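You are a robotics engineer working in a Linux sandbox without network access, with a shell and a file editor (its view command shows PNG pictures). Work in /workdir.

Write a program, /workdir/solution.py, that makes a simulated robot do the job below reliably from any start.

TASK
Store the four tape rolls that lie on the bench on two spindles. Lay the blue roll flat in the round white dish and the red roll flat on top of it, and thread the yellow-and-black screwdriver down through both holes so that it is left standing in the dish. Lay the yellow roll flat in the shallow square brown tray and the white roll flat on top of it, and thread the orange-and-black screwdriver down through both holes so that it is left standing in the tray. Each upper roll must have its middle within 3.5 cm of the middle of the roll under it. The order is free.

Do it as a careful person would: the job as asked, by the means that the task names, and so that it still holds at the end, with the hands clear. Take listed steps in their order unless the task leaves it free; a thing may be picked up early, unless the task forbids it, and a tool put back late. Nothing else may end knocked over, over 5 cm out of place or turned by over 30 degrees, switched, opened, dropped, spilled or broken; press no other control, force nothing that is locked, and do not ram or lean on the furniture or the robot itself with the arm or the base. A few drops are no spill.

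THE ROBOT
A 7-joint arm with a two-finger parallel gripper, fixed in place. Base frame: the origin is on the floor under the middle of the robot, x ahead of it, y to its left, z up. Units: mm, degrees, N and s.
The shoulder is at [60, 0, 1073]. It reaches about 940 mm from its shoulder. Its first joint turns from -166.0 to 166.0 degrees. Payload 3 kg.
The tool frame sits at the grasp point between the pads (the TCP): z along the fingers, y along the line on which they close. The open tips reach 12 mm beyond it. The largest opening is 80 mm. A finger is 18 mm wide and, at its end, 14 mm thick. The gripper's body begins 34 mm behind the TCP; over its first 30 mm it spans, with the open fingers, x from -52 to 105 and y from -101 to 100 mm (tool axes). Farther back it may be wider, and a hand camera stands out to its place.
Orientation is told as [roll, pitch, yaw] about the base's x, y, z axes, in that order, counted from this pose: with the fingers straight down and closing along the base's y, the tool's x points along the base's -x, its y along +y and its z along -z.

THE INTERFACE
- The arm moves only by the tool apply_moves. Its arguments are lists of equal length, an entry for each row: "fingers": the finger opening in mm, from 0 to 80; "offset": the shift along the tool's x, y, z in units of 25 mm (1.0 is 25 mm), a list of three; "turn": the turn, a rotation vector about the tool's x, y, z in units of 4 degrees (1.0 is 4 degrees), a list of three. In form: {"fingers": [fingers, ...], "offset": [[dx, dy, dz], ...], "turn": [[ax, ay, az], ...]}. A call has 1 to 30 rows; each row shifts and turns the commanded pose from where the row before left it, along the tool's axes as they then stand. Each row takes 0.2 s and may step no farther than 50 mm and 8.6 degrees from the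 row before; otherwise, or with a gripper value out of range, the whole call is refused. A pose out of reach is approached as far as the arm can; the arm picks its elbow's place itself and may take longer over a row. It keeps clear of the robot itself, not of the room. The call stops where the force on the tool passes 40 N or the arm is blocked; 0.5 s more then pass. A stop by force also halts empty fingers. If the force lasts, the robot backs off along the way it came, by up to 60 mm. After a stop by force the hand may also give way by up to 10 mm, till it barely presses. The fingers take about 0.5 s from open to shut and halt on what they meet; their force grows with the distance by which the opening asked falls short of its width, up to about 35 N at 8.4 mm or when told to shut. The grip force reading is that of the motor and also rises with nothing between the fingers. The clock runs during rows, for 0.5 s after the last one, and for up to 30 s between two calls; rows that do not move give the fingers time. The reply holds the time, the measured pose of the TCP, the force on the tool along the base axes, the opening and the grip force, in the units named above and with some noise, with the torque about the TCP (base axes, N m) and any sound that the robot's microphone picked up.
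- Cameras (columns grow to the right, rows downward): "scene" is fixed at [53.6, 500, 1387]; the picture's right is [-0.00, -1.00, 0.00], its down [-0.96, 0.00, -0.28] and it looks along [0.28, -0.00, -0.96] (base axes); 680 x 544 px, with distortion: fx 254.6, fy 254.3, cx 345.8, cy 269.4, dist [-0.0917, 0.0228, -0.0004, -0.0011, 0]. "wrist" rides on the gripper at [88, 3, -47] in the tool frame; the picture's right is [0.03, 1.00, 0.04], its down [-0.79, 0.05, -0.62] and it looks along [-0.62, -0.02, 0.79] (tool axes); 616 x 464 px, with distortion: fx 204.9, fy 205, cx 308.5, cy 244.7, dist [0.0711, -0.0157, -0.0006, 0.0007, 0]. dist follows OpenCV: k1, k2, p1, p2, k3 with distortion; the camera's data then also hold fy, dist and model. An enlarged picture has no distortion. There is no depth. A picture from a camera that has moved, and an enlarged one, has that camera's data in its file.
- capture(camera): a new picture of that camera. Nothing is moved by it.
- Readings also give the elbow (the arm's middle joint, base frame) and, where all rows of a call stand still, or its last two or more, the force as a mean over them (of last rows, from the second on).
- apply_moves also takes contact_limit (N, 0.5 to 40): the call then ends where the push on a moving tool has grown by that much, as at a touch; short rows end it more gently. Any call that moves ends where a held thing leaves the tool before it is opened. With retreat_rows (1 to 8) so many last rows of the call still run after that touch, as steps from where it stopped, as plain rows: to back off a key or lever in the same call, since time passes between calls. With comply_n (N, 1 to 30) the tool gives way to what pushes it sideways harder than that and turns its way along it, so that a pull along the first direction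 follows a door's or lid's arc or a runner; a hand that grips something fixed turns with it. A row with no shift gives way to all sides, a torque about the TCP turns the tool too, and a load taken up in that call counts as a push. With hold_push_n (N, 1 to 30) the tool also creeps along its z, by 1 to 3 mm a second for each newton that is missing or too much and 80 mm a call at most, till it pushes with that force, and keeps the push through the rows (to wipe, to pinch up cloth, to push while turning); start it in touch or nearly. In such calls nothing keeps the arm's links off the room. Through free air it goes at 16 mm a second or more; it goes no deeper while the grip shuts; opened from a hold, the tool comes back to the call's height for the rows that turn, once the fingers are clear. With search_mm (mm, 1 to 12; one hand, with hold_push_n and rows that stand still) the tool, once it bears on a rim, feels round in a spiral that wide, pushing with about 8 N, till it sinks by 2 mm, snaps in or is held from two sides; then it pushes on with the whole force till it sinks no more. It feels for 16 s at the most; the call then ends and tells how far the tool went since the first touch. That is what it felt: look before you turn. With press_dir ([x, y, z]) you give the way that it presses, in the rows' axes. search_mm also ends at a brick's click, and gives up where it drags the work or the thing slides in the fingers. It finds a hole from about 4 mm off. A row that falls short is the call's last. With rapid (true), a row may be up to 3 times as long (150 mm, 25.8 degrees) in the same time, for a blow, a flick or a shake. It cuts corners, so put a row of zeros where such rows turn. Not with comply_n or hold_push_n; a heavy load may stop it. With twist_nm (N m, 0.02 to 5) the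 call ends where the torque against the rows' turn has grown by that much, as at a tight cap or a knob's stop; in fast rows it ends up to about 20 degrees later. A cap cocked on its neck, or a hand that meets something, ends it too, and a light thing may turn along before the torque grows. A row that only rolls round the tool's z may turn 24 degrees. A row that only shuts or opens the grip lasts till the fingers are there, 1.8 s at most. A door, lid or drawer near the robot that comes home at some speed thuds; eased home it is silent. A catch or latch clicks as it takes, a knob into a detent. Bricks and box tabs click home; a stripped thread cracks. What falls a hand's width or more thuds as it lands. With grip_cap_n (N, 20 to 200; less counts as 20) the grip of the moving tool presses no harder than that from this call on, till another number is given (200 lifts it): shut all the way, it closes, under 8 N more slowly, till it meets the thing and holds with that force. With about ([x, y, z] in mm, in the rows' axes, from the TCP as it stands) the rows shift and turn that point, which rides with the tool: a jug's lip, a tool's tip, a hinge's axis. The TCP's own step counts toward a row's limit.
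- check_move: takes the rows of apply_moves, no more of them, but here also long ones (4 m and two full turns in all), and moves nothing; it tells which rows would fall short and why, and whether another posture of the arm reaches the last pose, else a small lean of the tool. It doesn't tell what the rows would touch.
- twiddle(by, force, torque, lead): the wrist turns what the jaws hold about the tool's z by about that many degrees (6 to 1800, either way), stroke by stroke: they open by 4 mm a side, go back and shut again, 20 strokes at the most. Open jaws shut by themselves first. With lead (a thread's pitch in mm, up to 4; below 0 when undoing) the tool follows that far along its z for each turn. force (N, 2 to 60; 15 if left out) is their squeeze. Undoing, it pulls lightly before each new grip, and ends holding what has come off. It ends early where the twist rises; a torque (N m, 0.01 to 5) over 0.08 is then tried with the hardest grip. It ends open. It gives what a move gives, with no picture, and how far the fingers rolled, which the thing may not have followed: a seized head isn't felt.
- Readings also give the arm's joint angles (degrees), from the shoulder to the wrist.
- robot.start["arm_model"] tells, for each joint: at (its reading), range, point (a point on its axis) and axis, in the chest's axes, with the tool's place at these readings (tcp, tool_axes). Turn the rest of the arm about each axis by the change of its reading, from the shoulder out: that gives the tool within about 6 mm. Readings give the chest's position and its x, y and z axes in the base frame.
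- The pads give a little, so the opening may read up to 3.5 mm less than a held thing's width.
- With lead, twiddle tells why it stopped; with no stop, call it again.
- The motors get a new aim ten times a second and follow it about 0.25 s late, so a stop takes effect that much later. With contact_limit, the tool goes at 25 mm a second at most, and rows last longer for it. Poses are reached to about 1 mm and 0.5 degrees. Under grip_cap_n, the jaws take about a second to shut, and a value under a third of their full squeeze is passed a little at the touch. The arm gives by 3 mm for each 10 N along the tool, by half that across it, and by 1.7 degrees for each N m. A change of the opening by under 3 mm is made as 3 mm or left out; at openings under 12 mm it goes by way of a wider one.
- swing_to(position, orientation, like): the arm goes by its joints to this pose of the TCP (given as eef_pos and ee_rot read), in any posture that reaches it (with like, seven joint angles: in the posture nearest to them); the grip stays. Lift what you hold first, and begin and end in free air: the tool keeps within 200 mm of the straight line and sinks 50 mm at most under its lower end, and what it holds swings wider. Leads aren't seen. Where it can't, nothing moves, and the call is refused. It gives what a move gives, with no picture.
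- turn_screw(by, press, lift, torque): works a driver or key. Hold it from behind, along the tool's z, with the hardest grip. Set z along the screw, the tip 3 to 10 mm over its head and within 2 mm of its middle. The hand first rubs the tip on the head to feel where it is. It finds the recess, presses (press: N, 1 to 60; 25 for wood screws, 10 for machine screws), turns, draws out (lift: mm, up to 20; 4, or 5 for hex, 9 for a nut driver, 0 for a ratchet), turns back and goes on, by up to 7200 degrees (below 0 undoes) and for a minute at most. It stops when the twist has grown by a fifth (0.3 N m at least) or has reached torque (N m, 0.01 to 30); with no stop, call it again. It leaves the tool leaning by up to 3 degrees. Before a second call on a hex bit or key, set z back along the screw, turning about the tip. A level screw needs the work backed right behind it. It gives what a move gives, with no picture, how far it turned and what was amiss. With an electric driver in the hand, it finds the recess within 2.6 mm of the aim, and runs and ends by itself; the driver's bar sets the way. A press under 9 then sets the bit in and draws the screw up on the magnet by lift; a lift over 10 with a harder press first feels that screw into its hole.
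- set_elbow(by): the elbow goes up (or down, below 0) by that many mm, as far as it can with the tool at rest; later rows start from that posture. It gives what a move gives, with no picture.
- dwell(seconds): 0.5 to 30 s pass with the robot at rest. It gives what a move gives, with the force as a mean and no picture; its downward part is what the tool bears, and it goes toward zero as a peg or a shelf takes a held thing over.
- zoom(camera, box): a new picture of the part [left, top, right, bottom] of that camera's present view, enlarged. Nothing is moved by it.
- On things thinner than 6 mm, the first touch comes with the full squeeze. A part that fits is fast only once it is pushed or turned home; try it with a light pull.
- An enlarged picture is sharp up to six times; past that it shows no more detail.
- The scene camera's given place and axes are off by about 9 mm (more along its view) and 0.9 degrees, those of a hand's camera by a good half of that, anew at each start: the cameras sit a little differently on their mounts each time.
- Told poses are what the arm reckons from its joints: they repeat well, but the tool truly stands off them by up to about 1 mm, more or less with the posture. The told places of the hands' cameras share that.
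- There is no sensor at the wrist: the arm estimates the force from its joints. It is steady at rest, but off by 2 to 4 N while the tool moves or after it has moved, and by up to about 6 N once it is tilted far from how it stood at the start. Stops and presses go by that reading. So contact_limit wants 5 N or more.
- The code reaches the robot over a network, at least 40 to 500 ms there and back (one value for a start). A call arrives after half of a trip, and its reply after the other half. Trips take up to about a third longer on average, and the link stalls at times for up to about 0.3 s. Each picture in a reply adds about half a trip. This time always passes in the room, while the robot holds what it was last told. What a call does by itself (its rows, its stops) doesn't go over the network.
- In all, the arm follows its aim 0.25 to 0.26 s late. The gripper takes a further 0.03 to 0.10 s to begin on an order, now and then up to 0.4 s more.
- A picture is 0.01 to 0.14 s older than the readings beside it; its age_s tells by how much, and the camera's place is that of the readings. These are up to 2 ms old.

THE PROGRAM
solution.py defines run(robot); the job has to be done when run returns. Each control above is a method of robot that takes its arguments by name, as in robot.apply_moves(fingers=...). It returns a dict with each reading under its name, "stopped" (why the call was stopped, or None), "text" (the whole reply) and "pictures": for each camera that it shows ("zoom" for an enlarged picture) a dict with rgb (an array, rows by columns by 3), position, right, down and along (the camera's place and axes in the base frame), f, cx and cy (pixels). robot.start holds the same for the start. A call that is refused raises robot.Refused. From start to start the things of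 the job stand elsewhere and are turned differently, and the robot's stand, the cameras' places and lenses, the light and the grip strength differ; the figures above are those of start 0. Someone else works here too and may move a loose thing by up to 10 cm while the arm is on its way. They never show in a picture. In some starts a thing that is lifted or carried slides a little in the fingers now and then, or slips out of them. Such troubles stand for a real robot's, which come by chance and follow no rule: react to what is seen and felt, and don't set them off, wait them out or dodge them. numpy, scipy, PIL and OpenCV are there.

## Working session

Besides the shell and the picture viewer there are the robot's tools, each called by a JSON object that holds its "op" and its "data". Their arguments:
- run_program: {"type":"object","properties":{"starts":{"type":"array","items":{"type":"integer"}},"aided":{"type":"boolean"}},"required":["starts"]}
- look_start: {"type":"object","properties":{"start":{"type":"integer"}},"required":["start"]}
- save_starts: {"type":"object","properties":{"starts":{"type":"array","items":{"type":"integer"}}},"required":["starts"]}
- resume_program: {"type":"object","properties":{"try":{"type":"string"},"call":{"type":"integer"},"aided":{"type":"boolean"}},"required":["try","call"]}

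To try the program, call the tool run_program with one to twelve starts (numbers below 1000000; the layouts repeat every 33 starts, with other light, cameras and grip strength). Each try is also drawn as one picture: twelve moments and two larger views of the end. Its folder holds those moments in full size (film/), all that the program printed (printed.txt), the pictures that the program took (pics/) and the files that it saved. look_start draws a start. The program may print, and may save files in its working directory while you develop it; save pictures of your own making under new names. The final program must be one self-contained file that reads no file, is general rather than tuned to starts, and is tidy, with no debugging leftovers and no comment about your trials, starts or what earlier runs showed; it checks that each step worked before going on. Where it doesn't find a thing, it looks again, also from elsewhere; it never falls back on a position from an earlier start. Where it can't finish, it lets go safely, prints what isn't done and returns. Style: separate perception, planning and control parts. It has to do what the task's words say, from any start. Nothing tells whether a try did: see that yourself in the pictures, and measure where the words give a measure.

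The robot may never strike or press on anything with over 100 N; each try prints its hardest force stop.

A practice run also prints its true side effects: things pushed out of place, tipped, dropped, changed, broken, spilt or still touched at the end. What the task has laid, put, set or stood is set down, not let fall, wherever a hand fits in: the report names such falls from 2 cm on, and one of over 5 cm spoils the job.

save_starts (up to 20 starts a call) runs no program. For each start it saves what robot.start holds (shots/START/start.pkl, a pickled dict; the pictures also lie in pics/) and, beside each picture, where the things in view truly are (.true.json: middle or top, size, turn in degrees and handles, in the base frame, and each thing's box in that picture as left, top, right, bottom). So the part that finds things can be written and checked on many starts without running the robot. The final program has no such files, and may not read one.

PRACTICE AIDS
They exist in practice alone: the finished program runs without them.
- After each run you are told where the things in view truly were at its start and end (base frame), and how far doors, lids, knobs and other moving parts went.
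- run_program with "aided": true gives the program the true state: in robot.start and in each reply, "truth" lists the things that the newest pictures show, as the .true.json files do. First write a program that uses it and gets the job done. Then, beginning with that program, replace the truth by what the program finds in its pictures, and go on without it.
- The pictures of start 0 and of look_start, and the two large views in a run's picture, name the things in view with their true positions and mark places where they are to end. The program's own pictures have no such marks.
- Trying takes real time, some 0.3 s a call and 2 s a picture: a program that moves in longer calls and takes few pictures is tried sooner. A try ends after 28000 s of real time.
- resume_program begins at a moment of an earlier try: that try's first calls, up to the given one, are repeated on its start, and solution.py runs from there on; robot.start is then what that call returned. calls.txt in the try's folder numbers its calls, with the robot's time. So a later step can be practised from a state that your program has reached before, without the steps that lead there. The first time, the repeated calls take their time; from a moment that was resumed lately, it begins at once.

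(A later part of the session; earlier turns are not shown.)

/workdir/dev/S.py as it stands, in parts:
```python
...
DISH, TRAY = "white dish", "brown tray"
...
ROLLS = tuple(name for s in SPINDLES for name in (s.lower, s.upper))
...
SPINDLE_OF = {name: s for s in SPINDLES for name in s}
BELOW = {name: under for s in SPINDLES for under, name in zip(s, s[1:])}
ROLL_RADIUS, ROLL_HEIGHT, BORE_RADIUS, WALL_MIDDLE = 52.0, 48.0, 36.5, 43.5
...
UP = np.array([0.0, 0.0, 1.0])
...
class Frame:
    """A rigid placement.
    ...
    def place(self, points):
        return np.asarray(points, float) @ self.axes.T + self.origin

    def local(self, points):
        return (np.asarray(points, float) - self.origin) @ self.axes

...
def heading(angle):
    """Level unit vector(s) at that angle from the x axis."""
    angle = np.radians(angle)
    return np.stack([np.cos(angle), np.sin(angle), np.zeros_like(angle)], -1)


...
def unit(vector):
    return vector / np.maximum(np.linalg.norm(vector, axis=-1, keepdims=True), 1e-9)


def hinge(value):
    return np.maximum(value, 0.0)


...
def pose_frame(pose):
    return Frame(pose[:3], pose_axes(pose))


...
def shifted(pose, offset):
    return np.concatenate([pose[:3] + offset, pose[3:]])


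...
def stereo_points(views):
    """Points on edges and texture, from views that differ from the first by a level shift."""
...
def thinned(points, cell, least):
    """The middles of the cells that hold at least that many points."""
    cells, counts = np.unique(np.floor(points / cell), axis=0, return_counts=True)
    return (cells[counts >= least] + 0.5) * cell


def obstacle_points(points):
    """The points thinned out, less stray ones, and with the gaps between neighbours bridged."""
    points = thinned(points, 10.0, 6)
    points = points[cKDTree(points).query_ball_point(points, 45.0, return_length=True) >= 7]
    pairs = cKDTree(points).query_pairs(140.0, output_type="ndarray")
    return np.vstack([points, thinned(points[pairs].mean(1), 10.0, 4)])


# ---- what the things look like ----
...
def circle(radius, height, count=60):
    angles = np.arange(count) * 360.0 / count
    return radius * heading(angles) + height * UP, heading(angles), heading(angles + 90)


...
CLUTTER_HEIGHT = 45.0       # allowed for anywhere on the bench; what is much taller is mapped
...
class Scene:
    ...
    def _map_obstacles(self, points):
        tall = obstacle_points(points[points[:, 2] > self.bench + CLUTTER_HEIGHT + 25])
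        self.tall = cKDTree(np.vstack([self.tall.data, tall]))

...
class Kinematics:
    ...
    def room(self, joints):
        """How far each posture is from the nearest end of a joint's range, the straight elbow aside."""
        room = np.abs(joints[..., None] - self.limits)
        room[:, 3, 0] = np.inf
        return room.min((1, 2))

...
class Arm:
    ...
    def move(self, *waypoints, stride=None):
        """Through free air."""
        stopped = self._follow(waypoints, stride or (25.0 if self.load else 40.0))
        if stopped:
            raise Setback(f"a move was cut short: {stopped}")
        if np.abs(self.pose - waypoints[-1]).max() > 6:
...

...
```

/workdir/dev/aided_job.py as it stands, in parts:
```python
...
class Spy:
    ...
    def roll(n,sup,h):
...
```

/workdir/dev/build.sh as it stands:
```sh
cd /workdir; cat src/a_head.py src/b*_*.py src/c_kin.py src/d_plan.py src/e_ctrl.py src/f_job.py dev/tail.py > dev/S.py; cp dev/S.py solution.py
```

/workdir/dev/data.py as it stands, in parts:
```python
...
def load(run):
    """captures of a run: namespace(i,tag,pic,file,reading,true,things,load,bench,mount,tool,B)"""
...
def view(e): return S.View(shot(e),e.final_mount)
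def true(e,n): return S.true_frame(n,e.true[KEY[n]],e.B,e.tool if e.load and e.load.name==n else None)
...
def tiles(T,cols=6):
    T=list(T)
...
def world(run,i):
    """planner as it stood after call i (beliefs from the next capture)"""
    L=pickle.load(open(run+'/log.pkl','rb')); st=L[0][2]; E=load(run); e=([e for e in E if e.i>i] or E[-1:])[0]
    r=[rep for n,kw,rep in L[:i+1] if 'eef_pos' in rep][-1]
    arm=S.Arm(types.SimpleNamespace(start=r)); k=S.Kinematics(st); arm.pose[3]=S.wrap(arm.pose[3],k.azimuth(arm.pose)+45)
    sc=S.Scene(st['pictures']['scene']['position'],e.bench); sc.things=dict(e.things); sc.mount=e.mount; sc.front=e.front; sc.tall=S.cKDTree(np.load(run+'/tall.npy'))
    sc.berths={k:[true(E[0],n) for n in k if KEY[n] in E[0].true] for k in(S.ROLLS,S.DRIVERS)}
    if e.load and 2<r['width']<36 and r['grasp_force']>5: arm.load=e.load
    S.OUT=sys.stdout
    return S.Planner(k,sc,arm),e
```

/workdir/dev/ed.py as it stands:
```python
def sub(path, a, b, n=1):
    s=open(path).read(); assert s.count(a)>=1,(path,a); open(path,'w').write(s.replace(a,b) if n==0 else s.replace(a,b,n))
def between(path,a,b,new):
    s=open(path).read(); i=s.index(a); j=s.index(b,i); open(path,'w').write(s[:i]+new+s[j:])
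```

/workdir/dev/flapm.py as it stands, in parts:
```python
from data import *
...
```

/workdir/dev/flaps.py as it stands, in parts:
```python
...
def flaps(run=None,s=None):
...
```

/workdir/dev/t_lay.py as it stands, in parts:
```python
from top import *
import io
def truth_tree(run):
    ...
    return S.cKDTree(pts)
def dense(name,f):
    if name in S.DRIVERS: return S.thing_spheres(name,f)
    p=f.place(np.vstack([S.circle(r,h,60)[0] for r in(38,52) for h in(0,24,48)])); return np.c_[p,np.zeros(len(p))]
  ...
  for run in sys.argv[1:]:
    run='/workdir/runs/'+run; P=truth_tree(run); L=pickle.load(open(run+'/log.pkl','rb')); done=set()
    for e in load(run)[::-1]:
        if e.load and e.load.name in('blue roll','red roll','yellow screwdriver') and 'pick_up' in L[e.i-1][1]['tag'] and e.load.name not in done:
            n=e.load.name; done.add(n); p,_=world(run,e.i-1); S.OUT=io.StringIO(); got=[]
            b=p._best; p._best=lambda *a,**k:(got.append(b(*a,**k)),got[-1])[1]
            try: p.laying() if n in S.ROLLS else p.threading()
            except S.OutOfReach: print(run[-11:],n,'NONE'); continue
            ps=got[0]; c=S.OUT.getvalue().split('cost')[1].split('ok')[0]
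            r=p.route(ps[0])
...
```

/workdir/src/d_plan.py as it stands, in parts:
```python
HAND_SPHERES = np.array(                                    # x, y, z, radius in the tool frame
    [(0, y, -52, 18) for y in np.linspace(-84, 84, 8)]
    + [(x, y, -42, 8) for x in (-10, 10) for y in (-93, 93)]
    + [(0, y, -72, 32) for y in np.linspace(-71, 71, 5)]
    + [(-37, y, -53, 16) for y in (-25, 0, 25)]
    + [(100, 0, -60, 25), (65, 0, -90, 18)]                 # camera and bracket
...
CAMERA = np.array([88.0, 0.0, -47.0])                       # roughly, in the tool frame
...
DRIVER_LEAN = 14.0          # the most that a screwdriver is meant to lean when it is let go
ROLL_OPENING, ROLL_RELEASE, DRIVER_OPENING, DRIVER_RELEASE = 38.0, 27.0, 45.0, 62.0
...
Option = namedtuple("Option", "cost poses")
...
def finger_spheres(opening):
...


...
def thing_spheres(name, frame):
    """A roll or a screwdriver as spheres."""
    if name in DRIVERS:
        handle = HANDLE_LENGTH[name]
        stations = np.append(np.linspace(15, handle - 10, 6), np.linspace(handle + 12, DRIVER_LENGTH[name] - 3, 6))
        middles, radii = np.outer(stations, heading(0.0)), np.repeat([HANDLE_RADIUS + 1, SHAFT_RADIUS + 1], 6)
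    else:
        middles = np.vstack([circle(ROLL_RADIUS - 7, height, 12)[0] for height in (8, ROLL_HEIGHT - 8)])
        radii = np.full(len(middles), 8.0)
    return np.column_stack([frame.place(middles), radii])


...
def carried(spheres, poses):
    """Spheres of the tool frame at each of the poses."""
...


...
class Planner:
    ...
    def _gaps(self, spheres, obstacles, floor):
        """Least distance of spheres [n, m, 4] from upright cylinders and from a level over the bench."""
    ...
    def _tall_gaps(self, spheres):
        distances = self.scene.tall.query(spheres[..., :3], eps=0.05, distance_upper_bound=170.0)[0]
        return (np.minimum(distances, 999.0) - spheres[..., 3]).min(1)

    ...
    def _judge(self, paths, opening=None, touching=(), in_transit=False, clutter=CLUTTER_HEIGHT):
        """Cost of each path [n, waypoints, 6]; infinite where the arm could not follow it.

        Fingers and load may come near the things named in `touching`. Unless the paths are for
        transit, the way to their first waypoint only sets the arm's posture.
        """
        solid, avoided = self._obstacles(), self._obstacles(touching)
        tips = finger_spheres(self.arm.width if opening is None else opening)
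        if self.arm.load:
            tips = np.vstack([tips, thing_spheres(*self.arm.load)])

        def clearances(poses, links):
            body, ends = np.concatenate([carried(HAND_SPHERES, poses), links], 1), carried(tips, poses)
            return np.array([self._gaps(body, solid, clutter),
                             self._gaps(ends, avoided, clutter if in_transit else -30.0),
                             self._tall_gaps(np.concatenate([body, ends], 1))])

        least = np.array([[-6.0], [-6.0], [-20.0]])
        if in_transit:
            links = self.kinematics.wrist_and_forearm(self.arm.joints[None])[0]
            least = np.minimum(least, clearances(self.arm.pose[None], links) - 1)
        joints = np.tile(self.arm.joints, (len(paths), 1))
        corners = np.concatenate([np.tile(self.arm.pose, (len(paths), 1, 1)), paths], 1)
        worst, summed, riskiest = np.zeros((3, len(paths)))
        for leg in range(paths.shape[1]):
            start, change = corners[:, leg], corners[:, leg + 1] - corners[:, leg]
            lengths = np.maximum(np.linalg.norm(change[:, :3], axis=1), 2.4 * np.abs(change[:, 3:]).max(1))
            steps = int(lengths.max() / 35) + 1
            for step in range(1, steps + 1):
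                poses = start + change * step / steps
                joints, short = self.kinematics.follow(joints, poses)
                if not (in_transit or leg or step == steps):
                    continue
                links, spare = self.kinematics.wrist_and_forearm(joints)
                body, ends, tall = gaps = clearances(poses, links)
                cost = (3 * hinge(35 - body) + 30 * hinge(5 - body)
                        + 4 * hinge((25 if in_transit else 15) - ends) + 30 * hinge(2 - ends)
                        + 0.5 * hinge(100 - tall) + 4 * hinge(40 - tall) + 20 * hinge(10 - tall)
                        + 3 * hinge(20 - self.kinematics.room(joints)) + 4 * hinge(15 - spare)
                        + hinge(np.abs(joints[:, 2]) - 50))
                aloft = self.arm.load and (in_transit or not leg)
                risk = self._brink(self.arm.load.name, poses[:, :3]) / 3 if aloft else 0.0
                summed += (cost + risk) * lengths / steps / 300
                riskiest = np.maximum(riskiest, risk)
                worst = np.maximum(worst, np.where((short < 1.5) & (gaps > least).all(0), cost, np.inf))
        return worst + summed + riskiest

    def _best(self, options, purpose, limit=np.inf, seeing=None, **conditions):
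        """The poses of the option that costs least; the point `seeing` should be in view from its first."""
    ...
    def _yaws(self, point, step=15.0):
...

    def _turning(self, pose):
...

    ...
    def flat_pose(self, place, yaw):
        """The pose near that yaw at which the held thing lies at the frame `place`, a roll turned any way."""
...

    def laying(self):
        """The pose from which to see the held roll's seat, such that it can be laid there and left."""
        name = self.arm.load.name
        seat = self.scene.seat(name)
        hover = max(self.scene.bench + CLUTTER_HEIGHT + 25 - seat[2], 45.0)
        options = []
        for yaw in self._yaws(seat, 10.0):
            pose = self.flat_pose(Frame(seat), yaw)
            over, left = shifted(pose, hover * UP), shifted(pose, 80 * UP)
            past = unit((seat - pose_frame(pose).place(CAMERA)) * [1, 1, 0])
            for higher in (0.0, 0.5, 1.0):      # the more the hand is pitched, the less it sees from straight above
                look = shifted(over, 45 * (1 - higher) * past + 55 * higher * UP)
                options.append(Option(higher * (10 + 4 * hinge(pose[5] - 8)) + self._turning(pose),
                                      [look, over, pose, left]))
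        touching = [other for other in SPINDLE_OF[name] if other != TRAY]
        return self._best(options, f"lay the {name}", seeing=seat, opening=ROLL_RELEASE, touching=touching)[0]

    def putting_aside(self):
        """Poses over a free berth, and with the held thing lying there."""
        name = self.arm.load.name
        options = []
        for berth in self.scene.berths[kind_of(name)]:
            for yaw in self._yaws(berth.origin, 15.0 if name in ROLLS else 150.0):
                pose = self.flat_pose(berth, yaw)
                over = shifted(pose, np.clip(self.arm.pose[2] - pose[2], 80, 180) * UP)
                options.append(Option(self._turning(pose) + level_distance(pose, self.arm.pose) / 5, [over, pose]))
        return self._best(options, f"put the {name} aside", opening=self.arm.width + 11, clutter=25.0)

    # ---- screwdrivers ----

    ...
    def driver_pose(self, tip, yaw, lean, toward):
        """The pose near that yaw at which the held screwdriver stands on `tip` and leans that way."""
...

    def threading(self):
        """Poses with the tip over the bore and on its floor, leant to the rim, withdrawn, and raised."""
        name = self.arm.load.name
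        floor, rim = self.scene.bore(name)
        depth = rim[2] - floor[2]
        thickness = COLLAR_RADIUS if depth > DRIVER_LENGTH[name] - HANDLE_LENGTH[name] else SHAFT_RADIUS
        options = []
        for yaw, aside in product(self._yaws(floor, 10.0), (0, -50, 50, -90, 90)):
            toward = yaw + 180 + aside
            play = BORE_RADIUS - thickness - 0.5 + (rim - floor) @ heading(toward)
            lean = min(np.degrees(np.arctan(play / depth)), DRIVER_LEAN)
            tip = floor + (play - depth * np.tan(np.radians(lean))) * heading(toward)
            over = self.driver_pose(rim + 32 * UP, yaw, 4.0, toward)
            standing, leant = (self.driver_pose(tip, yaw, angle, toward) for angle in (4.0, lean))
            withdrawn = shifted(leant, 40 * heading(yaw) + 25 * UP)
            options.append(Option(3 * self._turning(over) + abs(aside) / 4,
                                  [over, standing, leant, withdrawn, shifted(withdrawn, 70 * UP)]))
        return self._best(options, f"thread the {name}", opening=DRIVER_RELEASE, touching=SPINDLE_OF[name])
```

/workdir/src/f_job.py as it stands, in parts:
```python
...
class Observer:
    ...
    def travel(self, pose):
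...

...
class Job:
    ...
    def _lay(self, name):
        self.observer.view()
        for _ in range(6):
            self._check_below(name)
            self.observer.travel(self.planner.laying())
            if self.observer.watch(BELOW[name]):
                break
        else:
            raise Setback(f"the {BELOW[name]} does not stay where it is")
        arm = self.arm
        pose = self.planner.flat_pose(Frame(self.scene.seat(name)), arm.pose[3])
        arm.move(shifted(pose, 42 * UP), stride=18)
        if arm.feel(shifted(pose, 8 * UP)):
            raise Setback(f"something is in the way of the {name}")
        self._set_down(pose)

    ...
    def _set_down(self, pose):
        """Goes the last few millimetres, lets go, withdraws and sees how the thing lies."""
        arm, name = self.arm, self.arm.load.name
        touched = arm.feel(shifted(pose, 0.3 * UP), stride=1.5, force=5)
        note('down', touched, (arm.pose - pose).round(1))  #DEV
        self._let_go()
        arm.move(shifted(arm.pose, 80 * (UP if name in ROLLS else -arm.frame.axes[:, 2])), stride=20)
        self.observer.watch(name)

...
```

```bash
cd /workdir && cat > /tmp/e.py <<'EOF'
from ed import *
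between('src/d_plan.py','        tips = finger_spheres(self.arm.width if','        if in_transit:\n            links','''        fingers = finger_spheres(self.arm.width if opening is None else opening)
        tips = np.vstack([fingers, thing_spheres(*self.arm.load)]) if self.arm.load else fingers

        def clearances(poses, links):
            body, ends = np.concatenate([carried(HAND_SPHERES, poses), links], 1), carried(tips, poses)
            return np.array([self._gaps(body, solid, clutter),
                             self._gaps(ends, avoided, clutter if in_transit else -30.0),
                             self._tall_gaps(np.concatenate([body, ends[:, :len(fingers)]], 1)),
                             self._tall_gaps(ends[:, len(fingers):])])

        least = np.array([[-6.0], [-6.0], [-20.0], [-20.0]])
''')
sub('src/d_plan.py','''        return (np.minimum(distances, 999.0) - spheres[..., 3]).min(1)''','''        return (distances - spheres[..., 3]).min(1, initial=999.0)''')
sub('src/d_plan.py','''                body, ends, tall = gaps = clearances(poses, links)
''','''                gaps = clearances(poses, links)
                body, ends, tall = gaps[0], gaps[1], gaps[2:]
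''')
sub('src/d_plan.py','''                        + 0.5 * hinge(100 - tall) + 4 * hinge(40 - tall) + 20 * hinge(10 - tall)
''','''                        + 0.5 * hinge(100 - tall.min(0)) + (4 * hinge(40 - tall) + 20 * hinge(10 - tall)).sum(0)
''')
between('src/d_plan.py','    def laying(self):','    def putting_aside','''    def laying(self):
        """Poses from which to see the held roll's seat, over that, on it, and with the fingers off the roll."""
        name = self.arm.load.name
        seat = self.scene.seat(name)
        lowest = max(self.scene.bench + CLUTTER_HEIGHT + 25 - seat[2], 18.0)
        approaches = [(0, 45, 45, 42), (0, 22, 75, 42), (0, 0, 100, 42)]    # cost, aside and up to look, up to descend
        if BELOW[name] != TRAY:
            approaches += [(40, 45, 45, 12), (60, 75, 45, 12), (80, 50, 18, 12), (100, 75, 18, 12)]
        options = []
        for yaw in self._yaws(seat, 10.0):
            pose = self.flat_pose(Frame(seat), yaw)
            past = unit((seat - pose_frame(pose).place(CAMERA)) * [1, 1, 0])
            for cost, aside, height, hover in approaches:
                cost += hinge(45 - aside) * (0.2 + hinge(pose[5] - 8) / 10)     # a pitched hand sees little from above
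                look = shifted(pose, aside * past + max(height, lowest) * UP)
                options.append(Option(cost + self._turning(pose),
                                      [look, shifted(pose, hover * UP), pose, shifted(pose, 36 * UP)]))
        touching = [other for other in SPINDLE_OF[name] if other != TRAY]
        return self._best(options, f"lay the {name}", seeing=seat, opening=ROLL_RELEASE, touching=touching)

    def withdrawal(self, name):
        """Poses with the fingers off a thing that they have let go, and as far back from there as there is room."""
        back = -self.arm.frame.axes[:, 2]
        free = shifted(self.arm.pose, 36 * (UP if name in ROLLS else back))
        poses = np.array([shifted(free, distance * back) for distance in (0, 15, 30, 45)])
        gaps = self._tall_gaps(carried(HAND_SPHERES, poses))
        return free, poses[np.minimum.accumulate(gaps) >= min(gaps[0] - 1, 20)][-1]

''')
between('src/d_plan.py','        for yaw, aside in product(self._yaws(floor','            withdrawn =','''        for yaw, aside, slant in product(self._yaws(floor, 10.0), (0, -50, 50, -90, 90, -125, 125), (4.0, 8.0)):
            toward = yaw + 180 + aside
            play = BORE_RADIUS - thickness - 0.5 + (rim - floor) @ heading(toward)
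            lean = min(np.degrees(np.arctan(play / depth)), DRIVER_LEAN)
            tip = floor + (play - depth * np.tan(np.radians(lean))) * heading(toward)
            slant = min(slant, lean - 3)        # while it goes in
            over = self.driver_pose(rim + 32 * UP + 4 * (slant - 4) * heading(toward), yaw, slant, toward)
            standing, leant = (self.driver_pose(tip, yaw, angle, toward) for angle in (slant, lean))
''')
sub('src/d_plan.py','3 * self._turning(over) + abs(aside) / 4,','3 * self._turning(over) + abs(aside) / 4 + 2 * hinge(abs(aside) - 90) + 20 * abs(slant - 4),')
sub('src/f_job.py','''            self.observer.travel(self.planner.laying())
''','''            look, over, planned, _ = self.planner.laying()
            self.observer.travel(look)
''')
sub('src/f_job.py','''        arm.move(shifted(pose, 42 * UP), stride=18)
''','''        arm.move(pose + over - planned, stride=12)
''')
sub('src/f_job.py','''        arm.move(shifted(arm.pose, 80 * (UP if name in ROLLS else -arm.frame.axes[:, 2])), stride=20)
''','''        arm.move(*self.planner.withdrawal(name), stride=20)
''')
EOF
dev/py /tmp/e.py && sh dev/build.sh && time dev/py dev/t_lay.py $(cat /tmp/R) | tr -d "',"
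```

```text
024_start41 yellow s  638  [180. -11.  90.] [[0 -6 146] [0 10 2]] true [22/11 22/12 23/- 59/-] map [18/8 18/9 18/- 55/-] route [127/21 129/21]
024_start41 red roll  1191  [240.   0.  24.] [[-68 -31 18] [0 0 12]] true [11/6 9/6 9/-] map [8/0 4/0 4/-] route [52/59 15/3]
024_start41 blue rol  898  [-90.   0.  24.] [[27 -36 46] [0 0 12]] true [7/31 7/32 1/-] map [3/15 4/28 -0/-] route [30/25 25/25]
024_start74 yellow s  687  [-71.   9.  97.] [[-4 -4 146] [6 9 2]] true [19/28 19/29 29/- 69/-] map [15/19 15/20 23/- 60/-] route [164/160 125/38]
024_start74 red roll  829  [-90.   0.  24.] [[43 -61 45] [0 0 12]] true [17/18 17/18 16/-] map [10/2 3/2 3/-] route [70/66 42/30]
024_start74 blue rol  945  [-70.   0.  24.] [[18 -12 75] [0 0 42]] true [6/13 7/31 10/-] map [1/3 -4/11 -4/-] route [8/13 8/13]
24_start107 yellow s  547  [191. -10.  97.] [[-3 -5 146] [5 10 2]] true [17/39 17/41 27/- 64/-] map [15/31 15/32 24/- 64/-] route [117/50 117/50]
24_start107 red roll  901  [200.   0.  24.] [[-43 12 45] [0 0 42]] true [14/2 9/3 9/-] map [12/1 -3/2 -3/-] route [45/49 38/9]
24_start107 blue rol  401  [-70.   0.  24.] [[37 -25 46] [0 0 42]] true [7/32 21/32 24/-] map [8/11 11/11 14/-] route [9/41 7/41]
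024_start49 yellow s  210  [170. -12.  90.] [[3 22 147] [4 22 3]] true [35/38 35/39 48/- 87/-] map [41/37 41/39 49/- 92/-] route [138/44 138/44]
024_start49 red roll  496  [210.  -0.  12.] [[-45 0 45] [0 0 42]] true [47/6 6/1 6/-] map [42/6 5/1 5/-] route [81/76 53/35]
024_start49 blue rol  221  [180.   0.  12.] [[-39 22 46] [0 0 42]] true [19/37 17/37 17/-] map [18/27 19/27 19/-] route [34/34 28/35]
024_start73 yellow s  164  [190. -12.  90.] [[-3 23 147] [-4 24 3]] true [63/62 63/64 67/- 107/-] map [59/56 59/58 61/- 102/-] route [145/73 145/73]
024_start73 red roll  173  [40. -0.  0.] [[0 0 100] [0 0 42]] true [36/25 35/36 35/-] map [32/19 32/27 32/-] route [56/25 66/25]
024_start73 blue rol  125  [50.  0. -8.] [[0 0 100] [0 0 42]] true [47/31 51/54 51/-] map [42/23 43/42 44/-] route [50/31 50/31]
023_start40 yellow s  215  [180. -11.  90.] [[-1 23 147] [0 23 3]] true [35/32 35/34 47/- 87/-] map [41/35 41/35 53/- 92/-] route [149/40 149/40]
023_start40 red roll  678  [50.  0.  0.] [[0 0 100] [0 0 42]] true [36/1 1/1 1/-] map [37/3 4/3 4/-] route [87/43 63/22]
023_start40 blue rol  463  [250.  -0.  -0.] [[2 -22 75] [0 0 42]] true [8/9 7/29 7/-] map [8/8 6/21 6/-] route [81/39 27/9]
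023_start35 yellow s  238  [190. -11.  90.] [[-4 22 147] [-4 21 3]] true [51/62 51/64 63/- 100/-] map [31/39 31/40 41/- 78/-] route [139/72 139/72]
023_start35 red roll  453  [60.  0. -8.] [[0 0 100] [0 0 42]] true [40/24 38/34 38/-] map [22/3 17/24 17/-] route [125/95 75/25]
023_start35 blue rol  255  [60.  0. -8.] [[0 0 100] [0 0 42]] true [38/28 46/66 48/-] map [18/15 23/55 25/-] route [46/28 46/28]
024_start63 yellow s  178  [-90.   8.  83.] [[17 -15 147] [16 -14 3]] true [54/93 55/94 60/- 85/-] map [43/84 43/84 47/- 71/-] route [133/105 133/105]
024_start63 red roll  53  [20.  0.  0.] [[0 0 100] [0 0 42]] true [62/57 62/67 62/-] map [57/50 56/62 56/-] route [75/57 83/57]
024_start63 blue rol  47  [70.  0.  0.] [[0 0 100] [0 0 42]] true [61/63 65/88 65/-] map [58/56 60/73 60/-] route [65/63 65/63]
real	0m30.376s
user	0m30.191s
sys	0m0.376s
```

```bash
cd /workdir && cat > dev/clouds.py <<'EOF'
from data import *
import os
def clouds(run):
    f=run+'/clouds.pkl'
    if not os.path.exists(f):
        E=[e for e in load(run) if 'visit_stations' in e.tag]
        pickle.dump([(S.stereo_points([view(e) for e in E[i:i+4]]),view(E[i]).camera.origin) for i in range(0,len(E),4)],open(f,'wb'))
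    return pickle.load(open(f,'rb'))
EOF
cat > /tmp/t.py <<'EOF'
from t_lay import *
from clouds import clouds
ims=[]
for run in open('/tmp/R').read().split():
    run='/workdir/runs/'+run; e=load(run)[0]; c=true(e,S.DISH).origin
    q=min(flaps(run),key=lambda q:-np.linalg.norm(q[1]-q[0])+np.linalg.norm(q.mean(0)-c)/10); a=S.unit(q[1]-q[0]); n=np.cross(S.UP,a)
    im=np.full((400,420,3),40,np.uint8); k=1.7
    u=lambda p:(int(130+(p-c)@n*k),int(390-(p[2]-c[2])*k))
    for p in np.load(run+'/tall.npy'):
        if abs((p-c)@a)<60: cv2.circle(im,u(p),1,(0,200,0),-1)
    for P,_ in clouds(run):
        P=P[(P[:,2]>c[2]+70)&(abs((P-c)@a)<60)]
        for p in P: cv2.circle(im,u(p),0,(255,255,255),-1)
    cv2.line(im,u(q[0]),u(q[3]),(200,120,255)); cv2.line(im,u(q[0]),u(q[0]-120*S.UP),(200,120,255))
    cv2.rectangle(im,u(c-52*n+72*S.UP),u(c+52*n+120*S.UP),(0,0,255)); cv2.putText(im,run[-11:],(3,15),0,.5,(255,255,255)); ims.append(im)
tiles(ims,4)
EOF
dev/py /tmp/t.py
```

```text
(no output)
```

View /workdir/view/s.png

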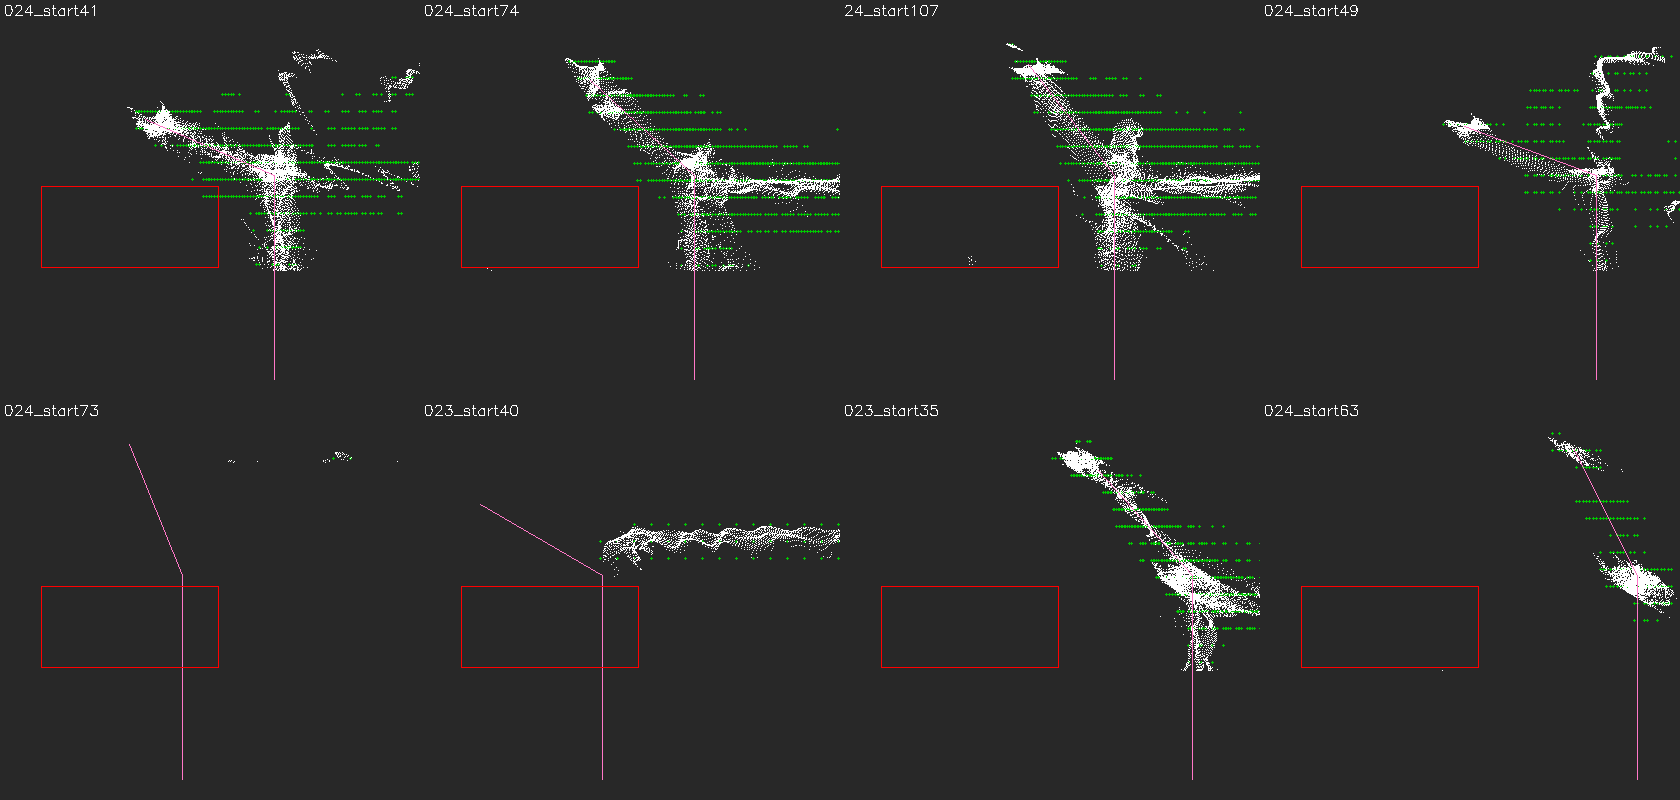

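```bash
cd /workdir && cat > /tmp/e.py <<'EOF'
from ed import *
between('src/b1_view.py','def obstacle_points','    return np.vstack([points, thinned','''def obstacle_points(points):
    """The points thinned out, less stray ones, and with the plain faces between their upper edges filled in."""
    points = thinned(points, 10.0, 6)
    points = points[cKDTree(points).query_ball_point(points, 45.0, return_length=True) >= 7]
    stacks = cKDTree(points[:, :2]).query_ball_point(points[:, :2], 15.0)
    crests = points[points[:, 2] > [points[stack, 2].max() - 15 for stack in stacks]]
    pairs = cKDTree(crests).query_pairs(140.0, output_type="ndarray")
''')
sub('src/b1_view.py','thinned(points[pairs].mean(1), 10.0, 4)','thinned(crests[pairs].mean(1), 10.0, 4)')
sub('dev/t_lay.py',"p,_=world(run,e.i-1);","p,_=world(run,e.i-1); remap(p,run);")
sub('dev/t_lay.py',"def dense(","""from clouds import clouds
def remap(p,run):
    p.scene.tall=S.cKDTree(p.scene.fixtures)
    for P,_ in clouds(run): p.scene._map_obstacles(P)
def dense(""")
EOF
dev/py /tmp/e.py && sh dev/build.sh && time dev/py dev/t_lay.py $(cat /tmp/R) | tr -d "',"; dev/py -c "
import S,numpy as np
print(S.obstacle_points(np.zeros((0,3))).shape, S.obstacle_points(np.zeros((10,3))).shape)"
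```

```text
024_start41 yellow s  638  [180. -11.  90.] [[0 -6 146] [0 10 2]] true [22/11 22/12 23/- 59/-] map [18/8 18/9 18/- 55/-] route [127/21 129/21]
024_start41 red roll  1029  [190.   0.  24.] [[-45 22 18] [0 0 12]] true [4/2 2/6 2/-] map [3/2 -0/4 -0/-] route [33/21 36/4]
024_start41 blue rol  759  [-90.   0.  24.] [[27 -36 46] [0 0 12]] true [7/31 7/32 1/-] map [3/24 4/29 -0/-] route [30/25 25/25]
024_start74 yellow s  686  [-71.   9.  97.] [[-4 -4 146] [6 9 2]] true [19/28 19/29 29/- 69/-] map [15/19 15/20 23/- 60/-] route [164/160 125/38]
024_start74 red roll  816  [-90.   0.  24.] [[43 -61 45] [0 0 12]] true [17/18 17/18 16/-] map [10/8 3/11 3/-] route [70/66 42/30]
024_start74 blue rol  859  [-70.   0.  24.] [[18 -12 75] [0 0 42]] true [6/13 7/31 10/-] map [1/5 -4/18 -4/-] route [8/13 8/13]
24_start107 yellow s  547  [191. -10.  97.] [[-3 -5 146] [5 10 2]] true [17/39 17/41 27/- 64/-] map [15/31 15/32 24/- 64/-] route [117/50 117/50]
24_start107 red roll  827  [200.   0.  24.] [[-43 12 45] [0 0 12]] true [10/9 10/21 9/-] map [-0/2 -3/11 -3/-] route [45/49 38/9]
24_start107 blue rol  367  [-70.   0.  24.] [[37 -25 46] [0 0 42]] true [7/32 21/32 24/-] map [8/17 11/17 14/-] route [9/41 7/41]
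024_start49 yellow s  210  [170. -12.  90.] [[3 22 147] [4 22 3]] true [35/38 35/39 48/- 87/-] map [41/37 41/39 49/- 92/-] route [138/44 138/44]
024_start49 red roll  496  [210.  -0.  12.] [[-45 0 45] [0 0 42]] true [47/6 6/1 6/-] map [42/6 5/1 5/-] route [81/76 53/35]
024_start49 blue rol  221  [180.   0.  12.] [[-39 22 46] [0 0 42]] true [19/37 17/37 17/-] map [18/27 19/27 19/-] route [34/34 28/35]
024_start73 yellow s  164  [190. -12.  90.] [[-3 23 147] [-4 24 3]] true [63/62 63/64 67/- 107/-] map [59/56 59/58 61/- 102/-] route [145/73 145/73]
024_start73 red roll  173  [40. -0.  0.] [[0 0 100] [0 0 42]] true [36/25 35/36 35/-] map [32/19 32/27 32/-] route [56/25 66/25]
024_start73 blue rol  125  [50.  0. -8.] [[0 0 100] [0 0 42]] true [47/31 51/54 51/-] map [42/23 43/50 44/-] route [50/31 50/31]
023_start40 yellow s  215  [180. -11.  90.] [[-1 23 147] [0 23 3]] true [35/32 35/34 47/- 87/-] map [41/35 41/35 53/- 92/-] route [149/40 149/40]
023_start40 red roll  678  [50.  0.  0.] [[0 0 100] [0 0 42]] true [36/1 1/1 1/-] map [37/3 4/3 4/-] route [87/43 63/22]
023_start40 blue rol  461  [250.  -0.  -0.] [[2 -22 75] [0 0 42]] true [8/9 7/29 7/-] map [8/8 6/21 6/-] route [81/39 27/9]
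023_start35 yellow s  238  [190. -11.  90.] [[-4 22 147] [-4 21 3]] true [51/62 51/64 63/- 100/-] map [31/39 31/40 41/- 78/-] route [139/72 139/72]
023_start35 red roll  453  [60.  0. -8.] [[0 0 100] [0 0 42]] true [40/24 38/34 38/-] map [22/3 17/24 17/-] route [125/95 75/25]
023_start35 blue rol  255  [60.  0. -8.] [[0 0 100] [0 0 42]] true [38/28 46/66 48/-] map [18/15 23/55 25/-] route [46/28 46/28]
024_start63 yellow s  178  [-90.   8.  83.] [[17 -15 147] [16 -14 3]] true [54/93 55/94 60/- 85/-] map [43/84 43/84 47/- 71/-] route [133/105 133/105]
024_start63 red roll  53  [20.  0.  0.] [[0 0 100] [0 0 42]] true [62/57 62/67 62/-] map [57/50 56/62 56/-] route [75/57 83/57]
024_start63 blue rol  47  [70.  0.  0.] [[0 0 100] [0 0 42]] true [61/63 65/88 65/-] map [58/56 60/73 60/-] route [65/63 65/63]
(0, 3) (0, 3)
real	0m33.837s
user	0m33.557s
sys	0m0.465s
```

```bash
cd /workdir && cat > /tmp/t.py <<'EOF'
from t_lay import *
for run,i in (('024_start49',101),('023_start40',None)):
    run='/workdir/runs/'+run
    if i is None: i=[e.i for e in load(run) if e.load and e.load.name=='red roll'][0]-1
    p,_=world(run,i); remap(p,run); P=truth_tree(run)
    def np_(pl,purpose,costs,paths):
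        c=costs.reshape(-1,7); pa=paths.reshape(-1,7,4,6)
        for k in np.argsort(c.min(1))[:5]: print(pa[k,0,2,3].round(),c[k].round(),[gaps(p.scene.tall,pa[k,j],27,p.arm.load,2) for j in (3,5)])
    S.note_plan=np_; p.laying(); print(p.arm.pose, p.scene.bench, p.scene.seat('red roll'))
EOF
dev/py /tmp/t.py | tr -d "',"
```

```text
210.0 [496. 559. 648. 506. 530. 552. 589.] [[17/11 5/15 5/-] [17/15 5/15 5/-]]
180.0 [497. 517. 557. 508. 528. 544.  inf] [[29/7 26/15 26/-] [29/14 26/15 26/-]]
190.0 [621. 643. 705. 515. 537. 555.  inf] [[26/9 17/15 17/-] [25/14 17/15 17/-]]
200.0 [517. 548. 639. 527. 550. 569. 627.] [[19/10 7/15 7/-] [19/14 7/15 7/-]]
220.0 [634. 734. 831. 524. 549. 572. 601.] [[17/12 5/15 5/-] [17/15 5/15 5/-]]
[718.3        207.8        932.3         75.12079119  -0.09781476  12.00001775] 818.4947121867223 [541.29200191 473.95804939 890.49471219]
50.0 [1259.  765.  678. 1276.   inf 1476.   inf] [[-1/1 4/4 4/-] [-10/1 4/4 4/-]]
80.0 [ 906.  733.  679.  938.   inf 1148.   inf] [[12/1 16/4 16/-] [-1/1 16/4 16/-]]
70.0 [1024.  730.  696. 1052.   inf 1341.   inf] [[5/0 16/5 16/-] [-8/1 16/5 16/-]]
60.0 [1121.  786.  711. 1156.   inf 1399.   inf] [[-0/1 9/4 9/-] [-8/1 9/4 9/-]]
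100.0 [ 832.  769.  715.  902.  958. 1029. 1117.] [[11/0 4/5 4/-] [2/1 4/5 4/-]]
[795.3 172.5 944.7  45.    0.    0. ] 829.8798180796042 [670.11756978 453.85132461 901.87981808]
```

```bash
cd /workdir && cat > /tmp/e.py <<'EOF'
from ed import *
between('src/d_plan.py','    def laying(self):','    def withdrawal','''    def _share_in_view(self, pose, seat):
        """How much of a seat's rim the camera sees past the held roll."""
        tool = pose_frame(pose)
        eye, rim = tool.place(CAMERA), seat + circle(WALL_MIDDLE, 0, 36)[0]
        x, y, z = (tool @ self.arm.load.frame).local(np.linspace(rim, eye, 30)).T
        blocked = ((np.hypot(x, y) < ROLL_RADIUS + 4) & (z > -4) & (z < ROLL_HEIGHT + 4)).any(1)
        inward, _, ahead = ((rim - eye) @ tool.axes * [-1, 1, 1]).T
        return np.mean(~blocked & (inward > -0.1 * ahead) & (inward < 1.2 * ahead))

    def laying(self):
        """Poses from which to see the held roll's seat, over that seat, and on it."""
        name = self.arm.load.name
        seat = self.scene.seat(name)
        choose = partial(self._best, purpose=f"lay the {name}", opening=ROLL_RELEASE,
                         touching=[other for other in SPINDLE_OF[name] if other != TRAY])
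        poses = [self.flat_pose(Frame(seat), yaw) for yaw in self._yaws(seat, 10.0)]
        leaving = self._tall_gaps(carried(HAND_SPHERES, np.array(poses)) + [0, 0, 36, 0])
        pose = choose([Option(self._turning(pose) + 3 * hinge(40 - gap) + 20 * hinge(10 - gap), [pose])
                       for pose, gap in zip(poses, leaving)])[0]
        lowest = max(self.scene.bench + CLUTTER_HEIGHT + 25 - seat[2], 18.0)
        options = []
        for aside, way, height in product((12, 45, 80), range(0, 360, 30), {lowest, max(lowest, 45.0), 95.0}):
            look = shifted(pose, aside * heading(way) + height * UP)
            share = self._share_in_view(look, seat)
            if share > 0.35:
                options += [Option(400 * hinge(0.65 - share) + (aside + height) / 10 + (42 - hover) / 2,
                                   [look, shifted(pose, hover * UP)])
                            for hover in ((42,) if BELOW[name] == TRAY else (42, 12))]
        return *choose(options, seeing=seat), pose

''')
sub('src/d_plan.py','''        middles = np.vstack([circle(ROLL_RADIUS - 7, height, 12)[0] for height in (8, ROLL_HEIGHT - 8)])
        radii = np.full(len(middles), 8.0)
''','''        rims = [circle(ROLL_RADIUS - 7, height, 12)[0] for height in (8, ROLL_HEIGHT - 8)]
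        middles = np.vstack([*rims, circle(ROLL_RADIUS - ROLL_HEIGHT / 2, ROLL_HEIGHT / 2, 8)[0]])
        radii = np.repeat([8.0, ROLL_HEIGHT / 2], [24, 8])
''')
sub('dev/t_lay.py',"try: p.laying() if n in S.ROLLS else p.threading()","try: ps=p.laying() if n in S.ROLLS else p.threading()")
sub('dev/t_lay.py',"ps=got[0]; c=S.OUT.getvalue().split('cost')[1].split('ok')[0]","ps=[*ps,S.shifted(ps[2],36*S.UP)] if n in S.ROLLS else ps; c=[int(x.split('ok')[0]) for x in S.OUT.getvalue().split('cost')[1:]]+([round(float(p._share_in_view(ps[0],p.scene.seat(n))),2)] if n in S.ROLLS else [])")
sub('dev/t_lay.py',"('blue roll','red roll','yellow screwdriver')","os.environ.get('N','blue roll,red roll').split(',')")
sub('dev/t_lay.py',"import io","import io,os")
EOF
dev/py /tmp/e.py && sh dev/build.sh && time dev/py dev/t_lay.py $(cat /tmp/R) | tr -d "',"; N="yellow roll,white roll" dev/py dev/t_lay.py $(cat /tmp/R) | tr -d "'," | cut -c1-110
```

```text
  File "/workdir/dev/t_lay.py", line 24
    if e.load and e.load.name inos.environ.get('N','blue roll,red roll').split(',') and 'pick_up' in L[e.i-1][1]['tag'] and e.load.name not in done:
                              ^^^^
SyntaxError: invalid syntax

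real	0m0.023s
user	0m0.016s
sys	0m0.008s
  File "/workdir/dev/t_lay.py", line 24
    if e.load and e.load.name inos.environ.get('N','blue roll,red roll').split(',') and 'pick_up' in L[e.i-1][1]['tag'] and e.load.name not in done:
                              ^^^^
SyntaxError: invalid syntax
```

```bash
cd /workdir && sed -i 's/inos.environ/in os.environ/' dev/t_lay.py;  time dev/py dev/t_lay.py $(cat /tmp/R) | tr -d "',"; N="yellow roll,white roll" dev/py dev/t_lay.py $(cat /tmp/R) | tr -d "'," | cut -c1-110
```

```text
024_start41 red roll [607 622 0.69] [220.   0.  24.] [[-40 -69 18] [0 0 12]] true [8/6 7/6 7/-] map [5/3 3/4 3/-] route [74/76 62/40]
024_start41 blue rol [579 435 0.64] [-90.   0.  24.] [[-40 -69 46] [0 0 12]] true [7/32 7/32 1/-] map [4/29 4/29 -0/-] route [71/47 67/47]
024_start74 red roll [586 339 0.64] [-90.   0.  24.] [[-40 -69 18] [0 0 12]] true [17/18 17/18 16/-] map [14/11 3/11 3/-] route [98/101 68/66]
024_start74 blue rol [652 356 0.67] [-60.   0.  24.] [[0 -80 46] [0 0 12]] true [21/33 20/33 4/-] map [7/26 7/26 -3/-] route [74/75 74/75]
24_start107 red roll [643 482 0.69] [190.   0.  24.] [[-69 -40 18] [0 0 12]] true [4/21 4/21 3/-] map [4/11 4/11 4/-] route [90/110 81/70]
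24_start107 blue rol [304 251 0.69] [-70.   0.  24.] [[0 -80 46] [0 0 12]] true [26/32 26/32 24/-] map [16/23 16/23 14/-] route [69/89 68/89]
024_start49 red roll [178 227 0.72] [180.  -0.  12.] [[-69 -40 18] [0 0 12]] true [27/20 21/20 21/-] map [29/15 26/15 26/-] route [72/66 97/74]
024_start49 blue rol [188 167 0.75] [180.   0.  12.] [[-69 -40 46] [0 0 42]] true [19/37 17/37 17/-] map [24/27 19/27 19/-] route [55/70 93/83]
024_start73 red roll [75 152 0.61] [50. -0.  0.] [[-40 69 95] [0 0 42]] true [42/34 39/36 39/-] map [38/25 33/27 33/-] route [111/86 72/56]
024_start73 blue rol [36 61 0.64] [40.  0. -8.] [[0 -80 95] [0 0 42]] true [50/54 52/54 53/-] map [40/45 40/50 42/-] route [81/84 81/84]
023_start40 red roll [274 404 0.67] [70.  0.  0.] [[-40 69 18] [0 0 12]] true [5/11 15/13 15/-] map [10/4 16/5 16/-] route [78/56 13/19]
023_start40 blue rol [258 309 0.67] [30. -0. -0.] [[-69 40 95] [0 0 42]] true [11/15 10/29 10/-] map [11/11 11/21 11/-] route [55/44 55/44]
023_start35 red roll [185 212 0.67] [50.  0. -8.] [[40 -69 45] [0 0 12]] true [35/45 35/54 33/-] map [16/30 19/43 15/-] route [52/45 52/45]
023_start35 blue rol [120 122 0.67] [50. -0. -8.] [[40 -69 46] [0 0 42]] true [42/66 42/66 45/-] map [27/55 27/55 29/-] route [54/75 54/75]
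024_start63 red roll [29 52 0.69] [20.  0.  0.] [[-40 69 45] [0 0 42]] true [53/57 62/67 62/-] map [41/48 56/62 56/-] route [53/57 53/57]
024_start63 blue rol [26 47 0.67] [60.  0.  0.] [[40 -69 95] [0 0 42]] true [69/73 65/89 65/-] map [57/63 60/73 60/-] route [75/73 75/73]
024_start41 white ro [5 10 0.78] [20.  0. 12.] [[0 80 18] [0 0 42]] true [92/142 101/142 101/-] map [105/140 1
024_start41 yellow r [39 11 0.69] [ 0. -0. -0.] [[22 -39 66] [0 0 42]] true [112/134 132/161 132/-] map [116/1
024_start74 white ro [23 43 0.78] [-70.   0.  24.] [[40 -69 18] [0 0 42]] true [79/80 79/86 79/-] map [71/73 7
024_start74 yellow r [52 29 0.69] [-0.  0.  0.] [[0 -45 95] [0 0 42]] true [83/96 84/100 85/-] map [77/89 77/9
24_start107 white ro [16 30 0.81] [ 0. -0. 12.] [[0 80 95] [0 0 42]] true [85/90 87/95 87/-] map [81/87 84/90 
24_start107 yellow r [42 21 0.67] [ 0.  0. -0.] [[0 -45 95] [0 0 42]] true [92/108 93/117 93/-] map [89/102 90
024_start49 white ro [0 9 0.69] [90. -0. -8.] [[22 39 45] [0 0 42]] true [106/123 132/142 132/-] map [101/115 
024_start49 yellow r [46 28 0.72] [180.   0.   0.] [[-45 0 66] [0 0 42]] true [77/154 77/154 80/-] map [69/149
024_start73 white ro [0 9 0.69] [100.  -0.  -8.] [[22 39 45] [0 0 42]] true [175/191 197/213 197/-] map [134/1
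024_start73 yellow r [41 11 0.69] [100.  -0.  -0.] [[0 45 66] [0 0 42]] true [113/220 119/230 121/-] map [103/
023_start40 white ro [0 9 0.67] [40.  0. -8.] [[0 45 45] [0 0 42]] true [121/165 122/165 122/-] map [121/147 1
023_start40 yellow r [42 11 0.69] [ 0.  0. -0.] [[22 -39 66] [0 0 42]] true [141/146 164/174 165/-] map [127/1
023_start35 white ro [3 10 0.81] [150.  -0.  12.] [[-40 69 18] [0 0 42]] true [120/124 121/124 121/-] map [110
023_start35 yellow r [44 14 0.69] [ 0. -0.  0.] [[0 45 95] [0 0 42]] true [115/122 123/148 123/-] map [113/116
024_start63 white ro [5 20 0.78] [220.  -0.  24.] [[-69 40 45] [0 0 42]] true [138/196 136/196 136/-] map [130
024_start63 yellow r [40 11 0.69] [90. -0.  0.] [[-39 22 66] [0 0 42]] true [111/215 111/215 113/-] map [100/2
real	0m14.140s
user	0m14.101s
sys	0m0.200s
```

```bash
cd /workdir && cat > /tmp/e.py <<'EOF'
from ed import *
sub('src/d_plan.py','25 - seat[2], 18.0)','25 - seat[2], 22.0)')
sub('src/d_plan.py','''                options += [Option(400 * hinge(0.65 - share) + (aside + height) / 10 + (42 - hover) / 2,
                                   [look, shifted(pose, hover * UP)])
''','''                cost = 400 * hinge(0.65 - share) + (aside + height) / 10 + 2 * hinge(45 - height)
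                options += [Option(cost + 42 - hover, [look, shifted(pose, hover * UP)])
''')
sub('src/f_job.py','look, over, planned, _ =','look, over, planned =')
EOF
dev/py /tmp/e.py && sh dev/build.sh && dev/py dev/t_lay.py $(cat /tmp/R) | tr -d "',"| cut -c1-100; sed -i 's/^/ /;s/^ //' dev/moved.py; cat dev/moved.py
```

```text
024_start41 red roll [607 669 0.69] [220.   0.  24.] [[-40 -69 45] [0 0 12]] true [8/6 7/6 7/-] map 
024_start41 blue rol [579 450 0.64] [-90.   0.  24.] [[-40 -69 46] [0 0 12]] true [7/32 7/32 1/-] ma
024_start74 red roll [586 357 0.64] [-90.   0.  24.] [[-40 -69 45] [0 0 12]] true [17/18 17/18 16/-]
024_start74 blue rol [652 371 0.67] [-60.   0.  24.] [[0 -80 46] [0 0 12]] true [21/33 20/33 4/-] ma
24_start107 red roll [643 509 0.69] [190.   0.  24.] [[-69 -40 45] [0 0 12]] true [4/21 4/21 3/-] ma
24_start107 blue rol [304 266 0.69] [-70.   0.  24.] [[0 -80 46] [0 0 12]] true [26/32 26/32 24/-] m
024_start49 red roll [178 248 0.75] [180.  -0.  12.] [[-69 -40 45] [0 0 12]] true [27/20 21/20 21/-]
024_start49 blue rol [188 167 0.75] [180.   0.  12.] [[-69 -40 46] [0 0 42]] true [19/37 17/37 17/-]
024_start73 red roll [75 152 0.61] [50. -0.  0.] [[-40 69 95] [0 0 42]] true [42/34 39/36 39/-] map 
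024_start73 blue rol [36 61 0.64] [40.  0. -8.] [[0 -80 95] [0 0 42]] true [50/54 52/54 53/-] map [4
023_start40 red roll [274 450 0.47] [70.  0.  0.] [[-69 40 45] [0 0 12]] true [20/8 15/13 15/-] map 
023_start40 blue rol [258 309 0.67] [30. -0. -0.] [[-69 40 95] [0 0 42]] true [11/15 10/29 10/-] map
023_start35 red roll [185 227 0.67] [50.  0. -8.] [[40 -69 45] [0 0 12]] true [35/45 35/54 33/-] map
023_start35 blue rol [120 122 0.67] [50. -0. -8.] [[40 -69 46] [0 0 42]] true [42/66 42/66 45/-] map
024_start63 red roll [29 52 0.69] [20.  0.  0.] [[-40 69 45] [0 0 42]] true [53/57 62/67 62/-] map [
024_start63 blue rol [26 47 0.67] [60.  0.  0.] [[40 -69 95] [0 0 42]] true [69/73 65/89 65/-] map [
from data import *
L=pickle.load(open('/workdir/runs/'+sys.argv[1]+'/log.pkl','rb')); last={}
for i,(n,kw,r) in enumerate(L):
    for x in r.get('truth',[]):
        if 'centre' in x and 'roll' not in x['name'] and 'screwd' not in x['name'] and 'flap' not in x['name']:
            c=np.array(x['centre']); k=x['name']
            if k in last and np.linalg.norm(c-last[k][1])>2.5: print(k,'calls',last[k][0],i,last[k][1],c,x.get('size'),x.get('yaw'),kw.get('tag'))
            if k not in last and len(sys.argv)>2: print('  first',i,k,c,x.get('size'),x.get('yaw'))
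            last[k]=(i,c)
```

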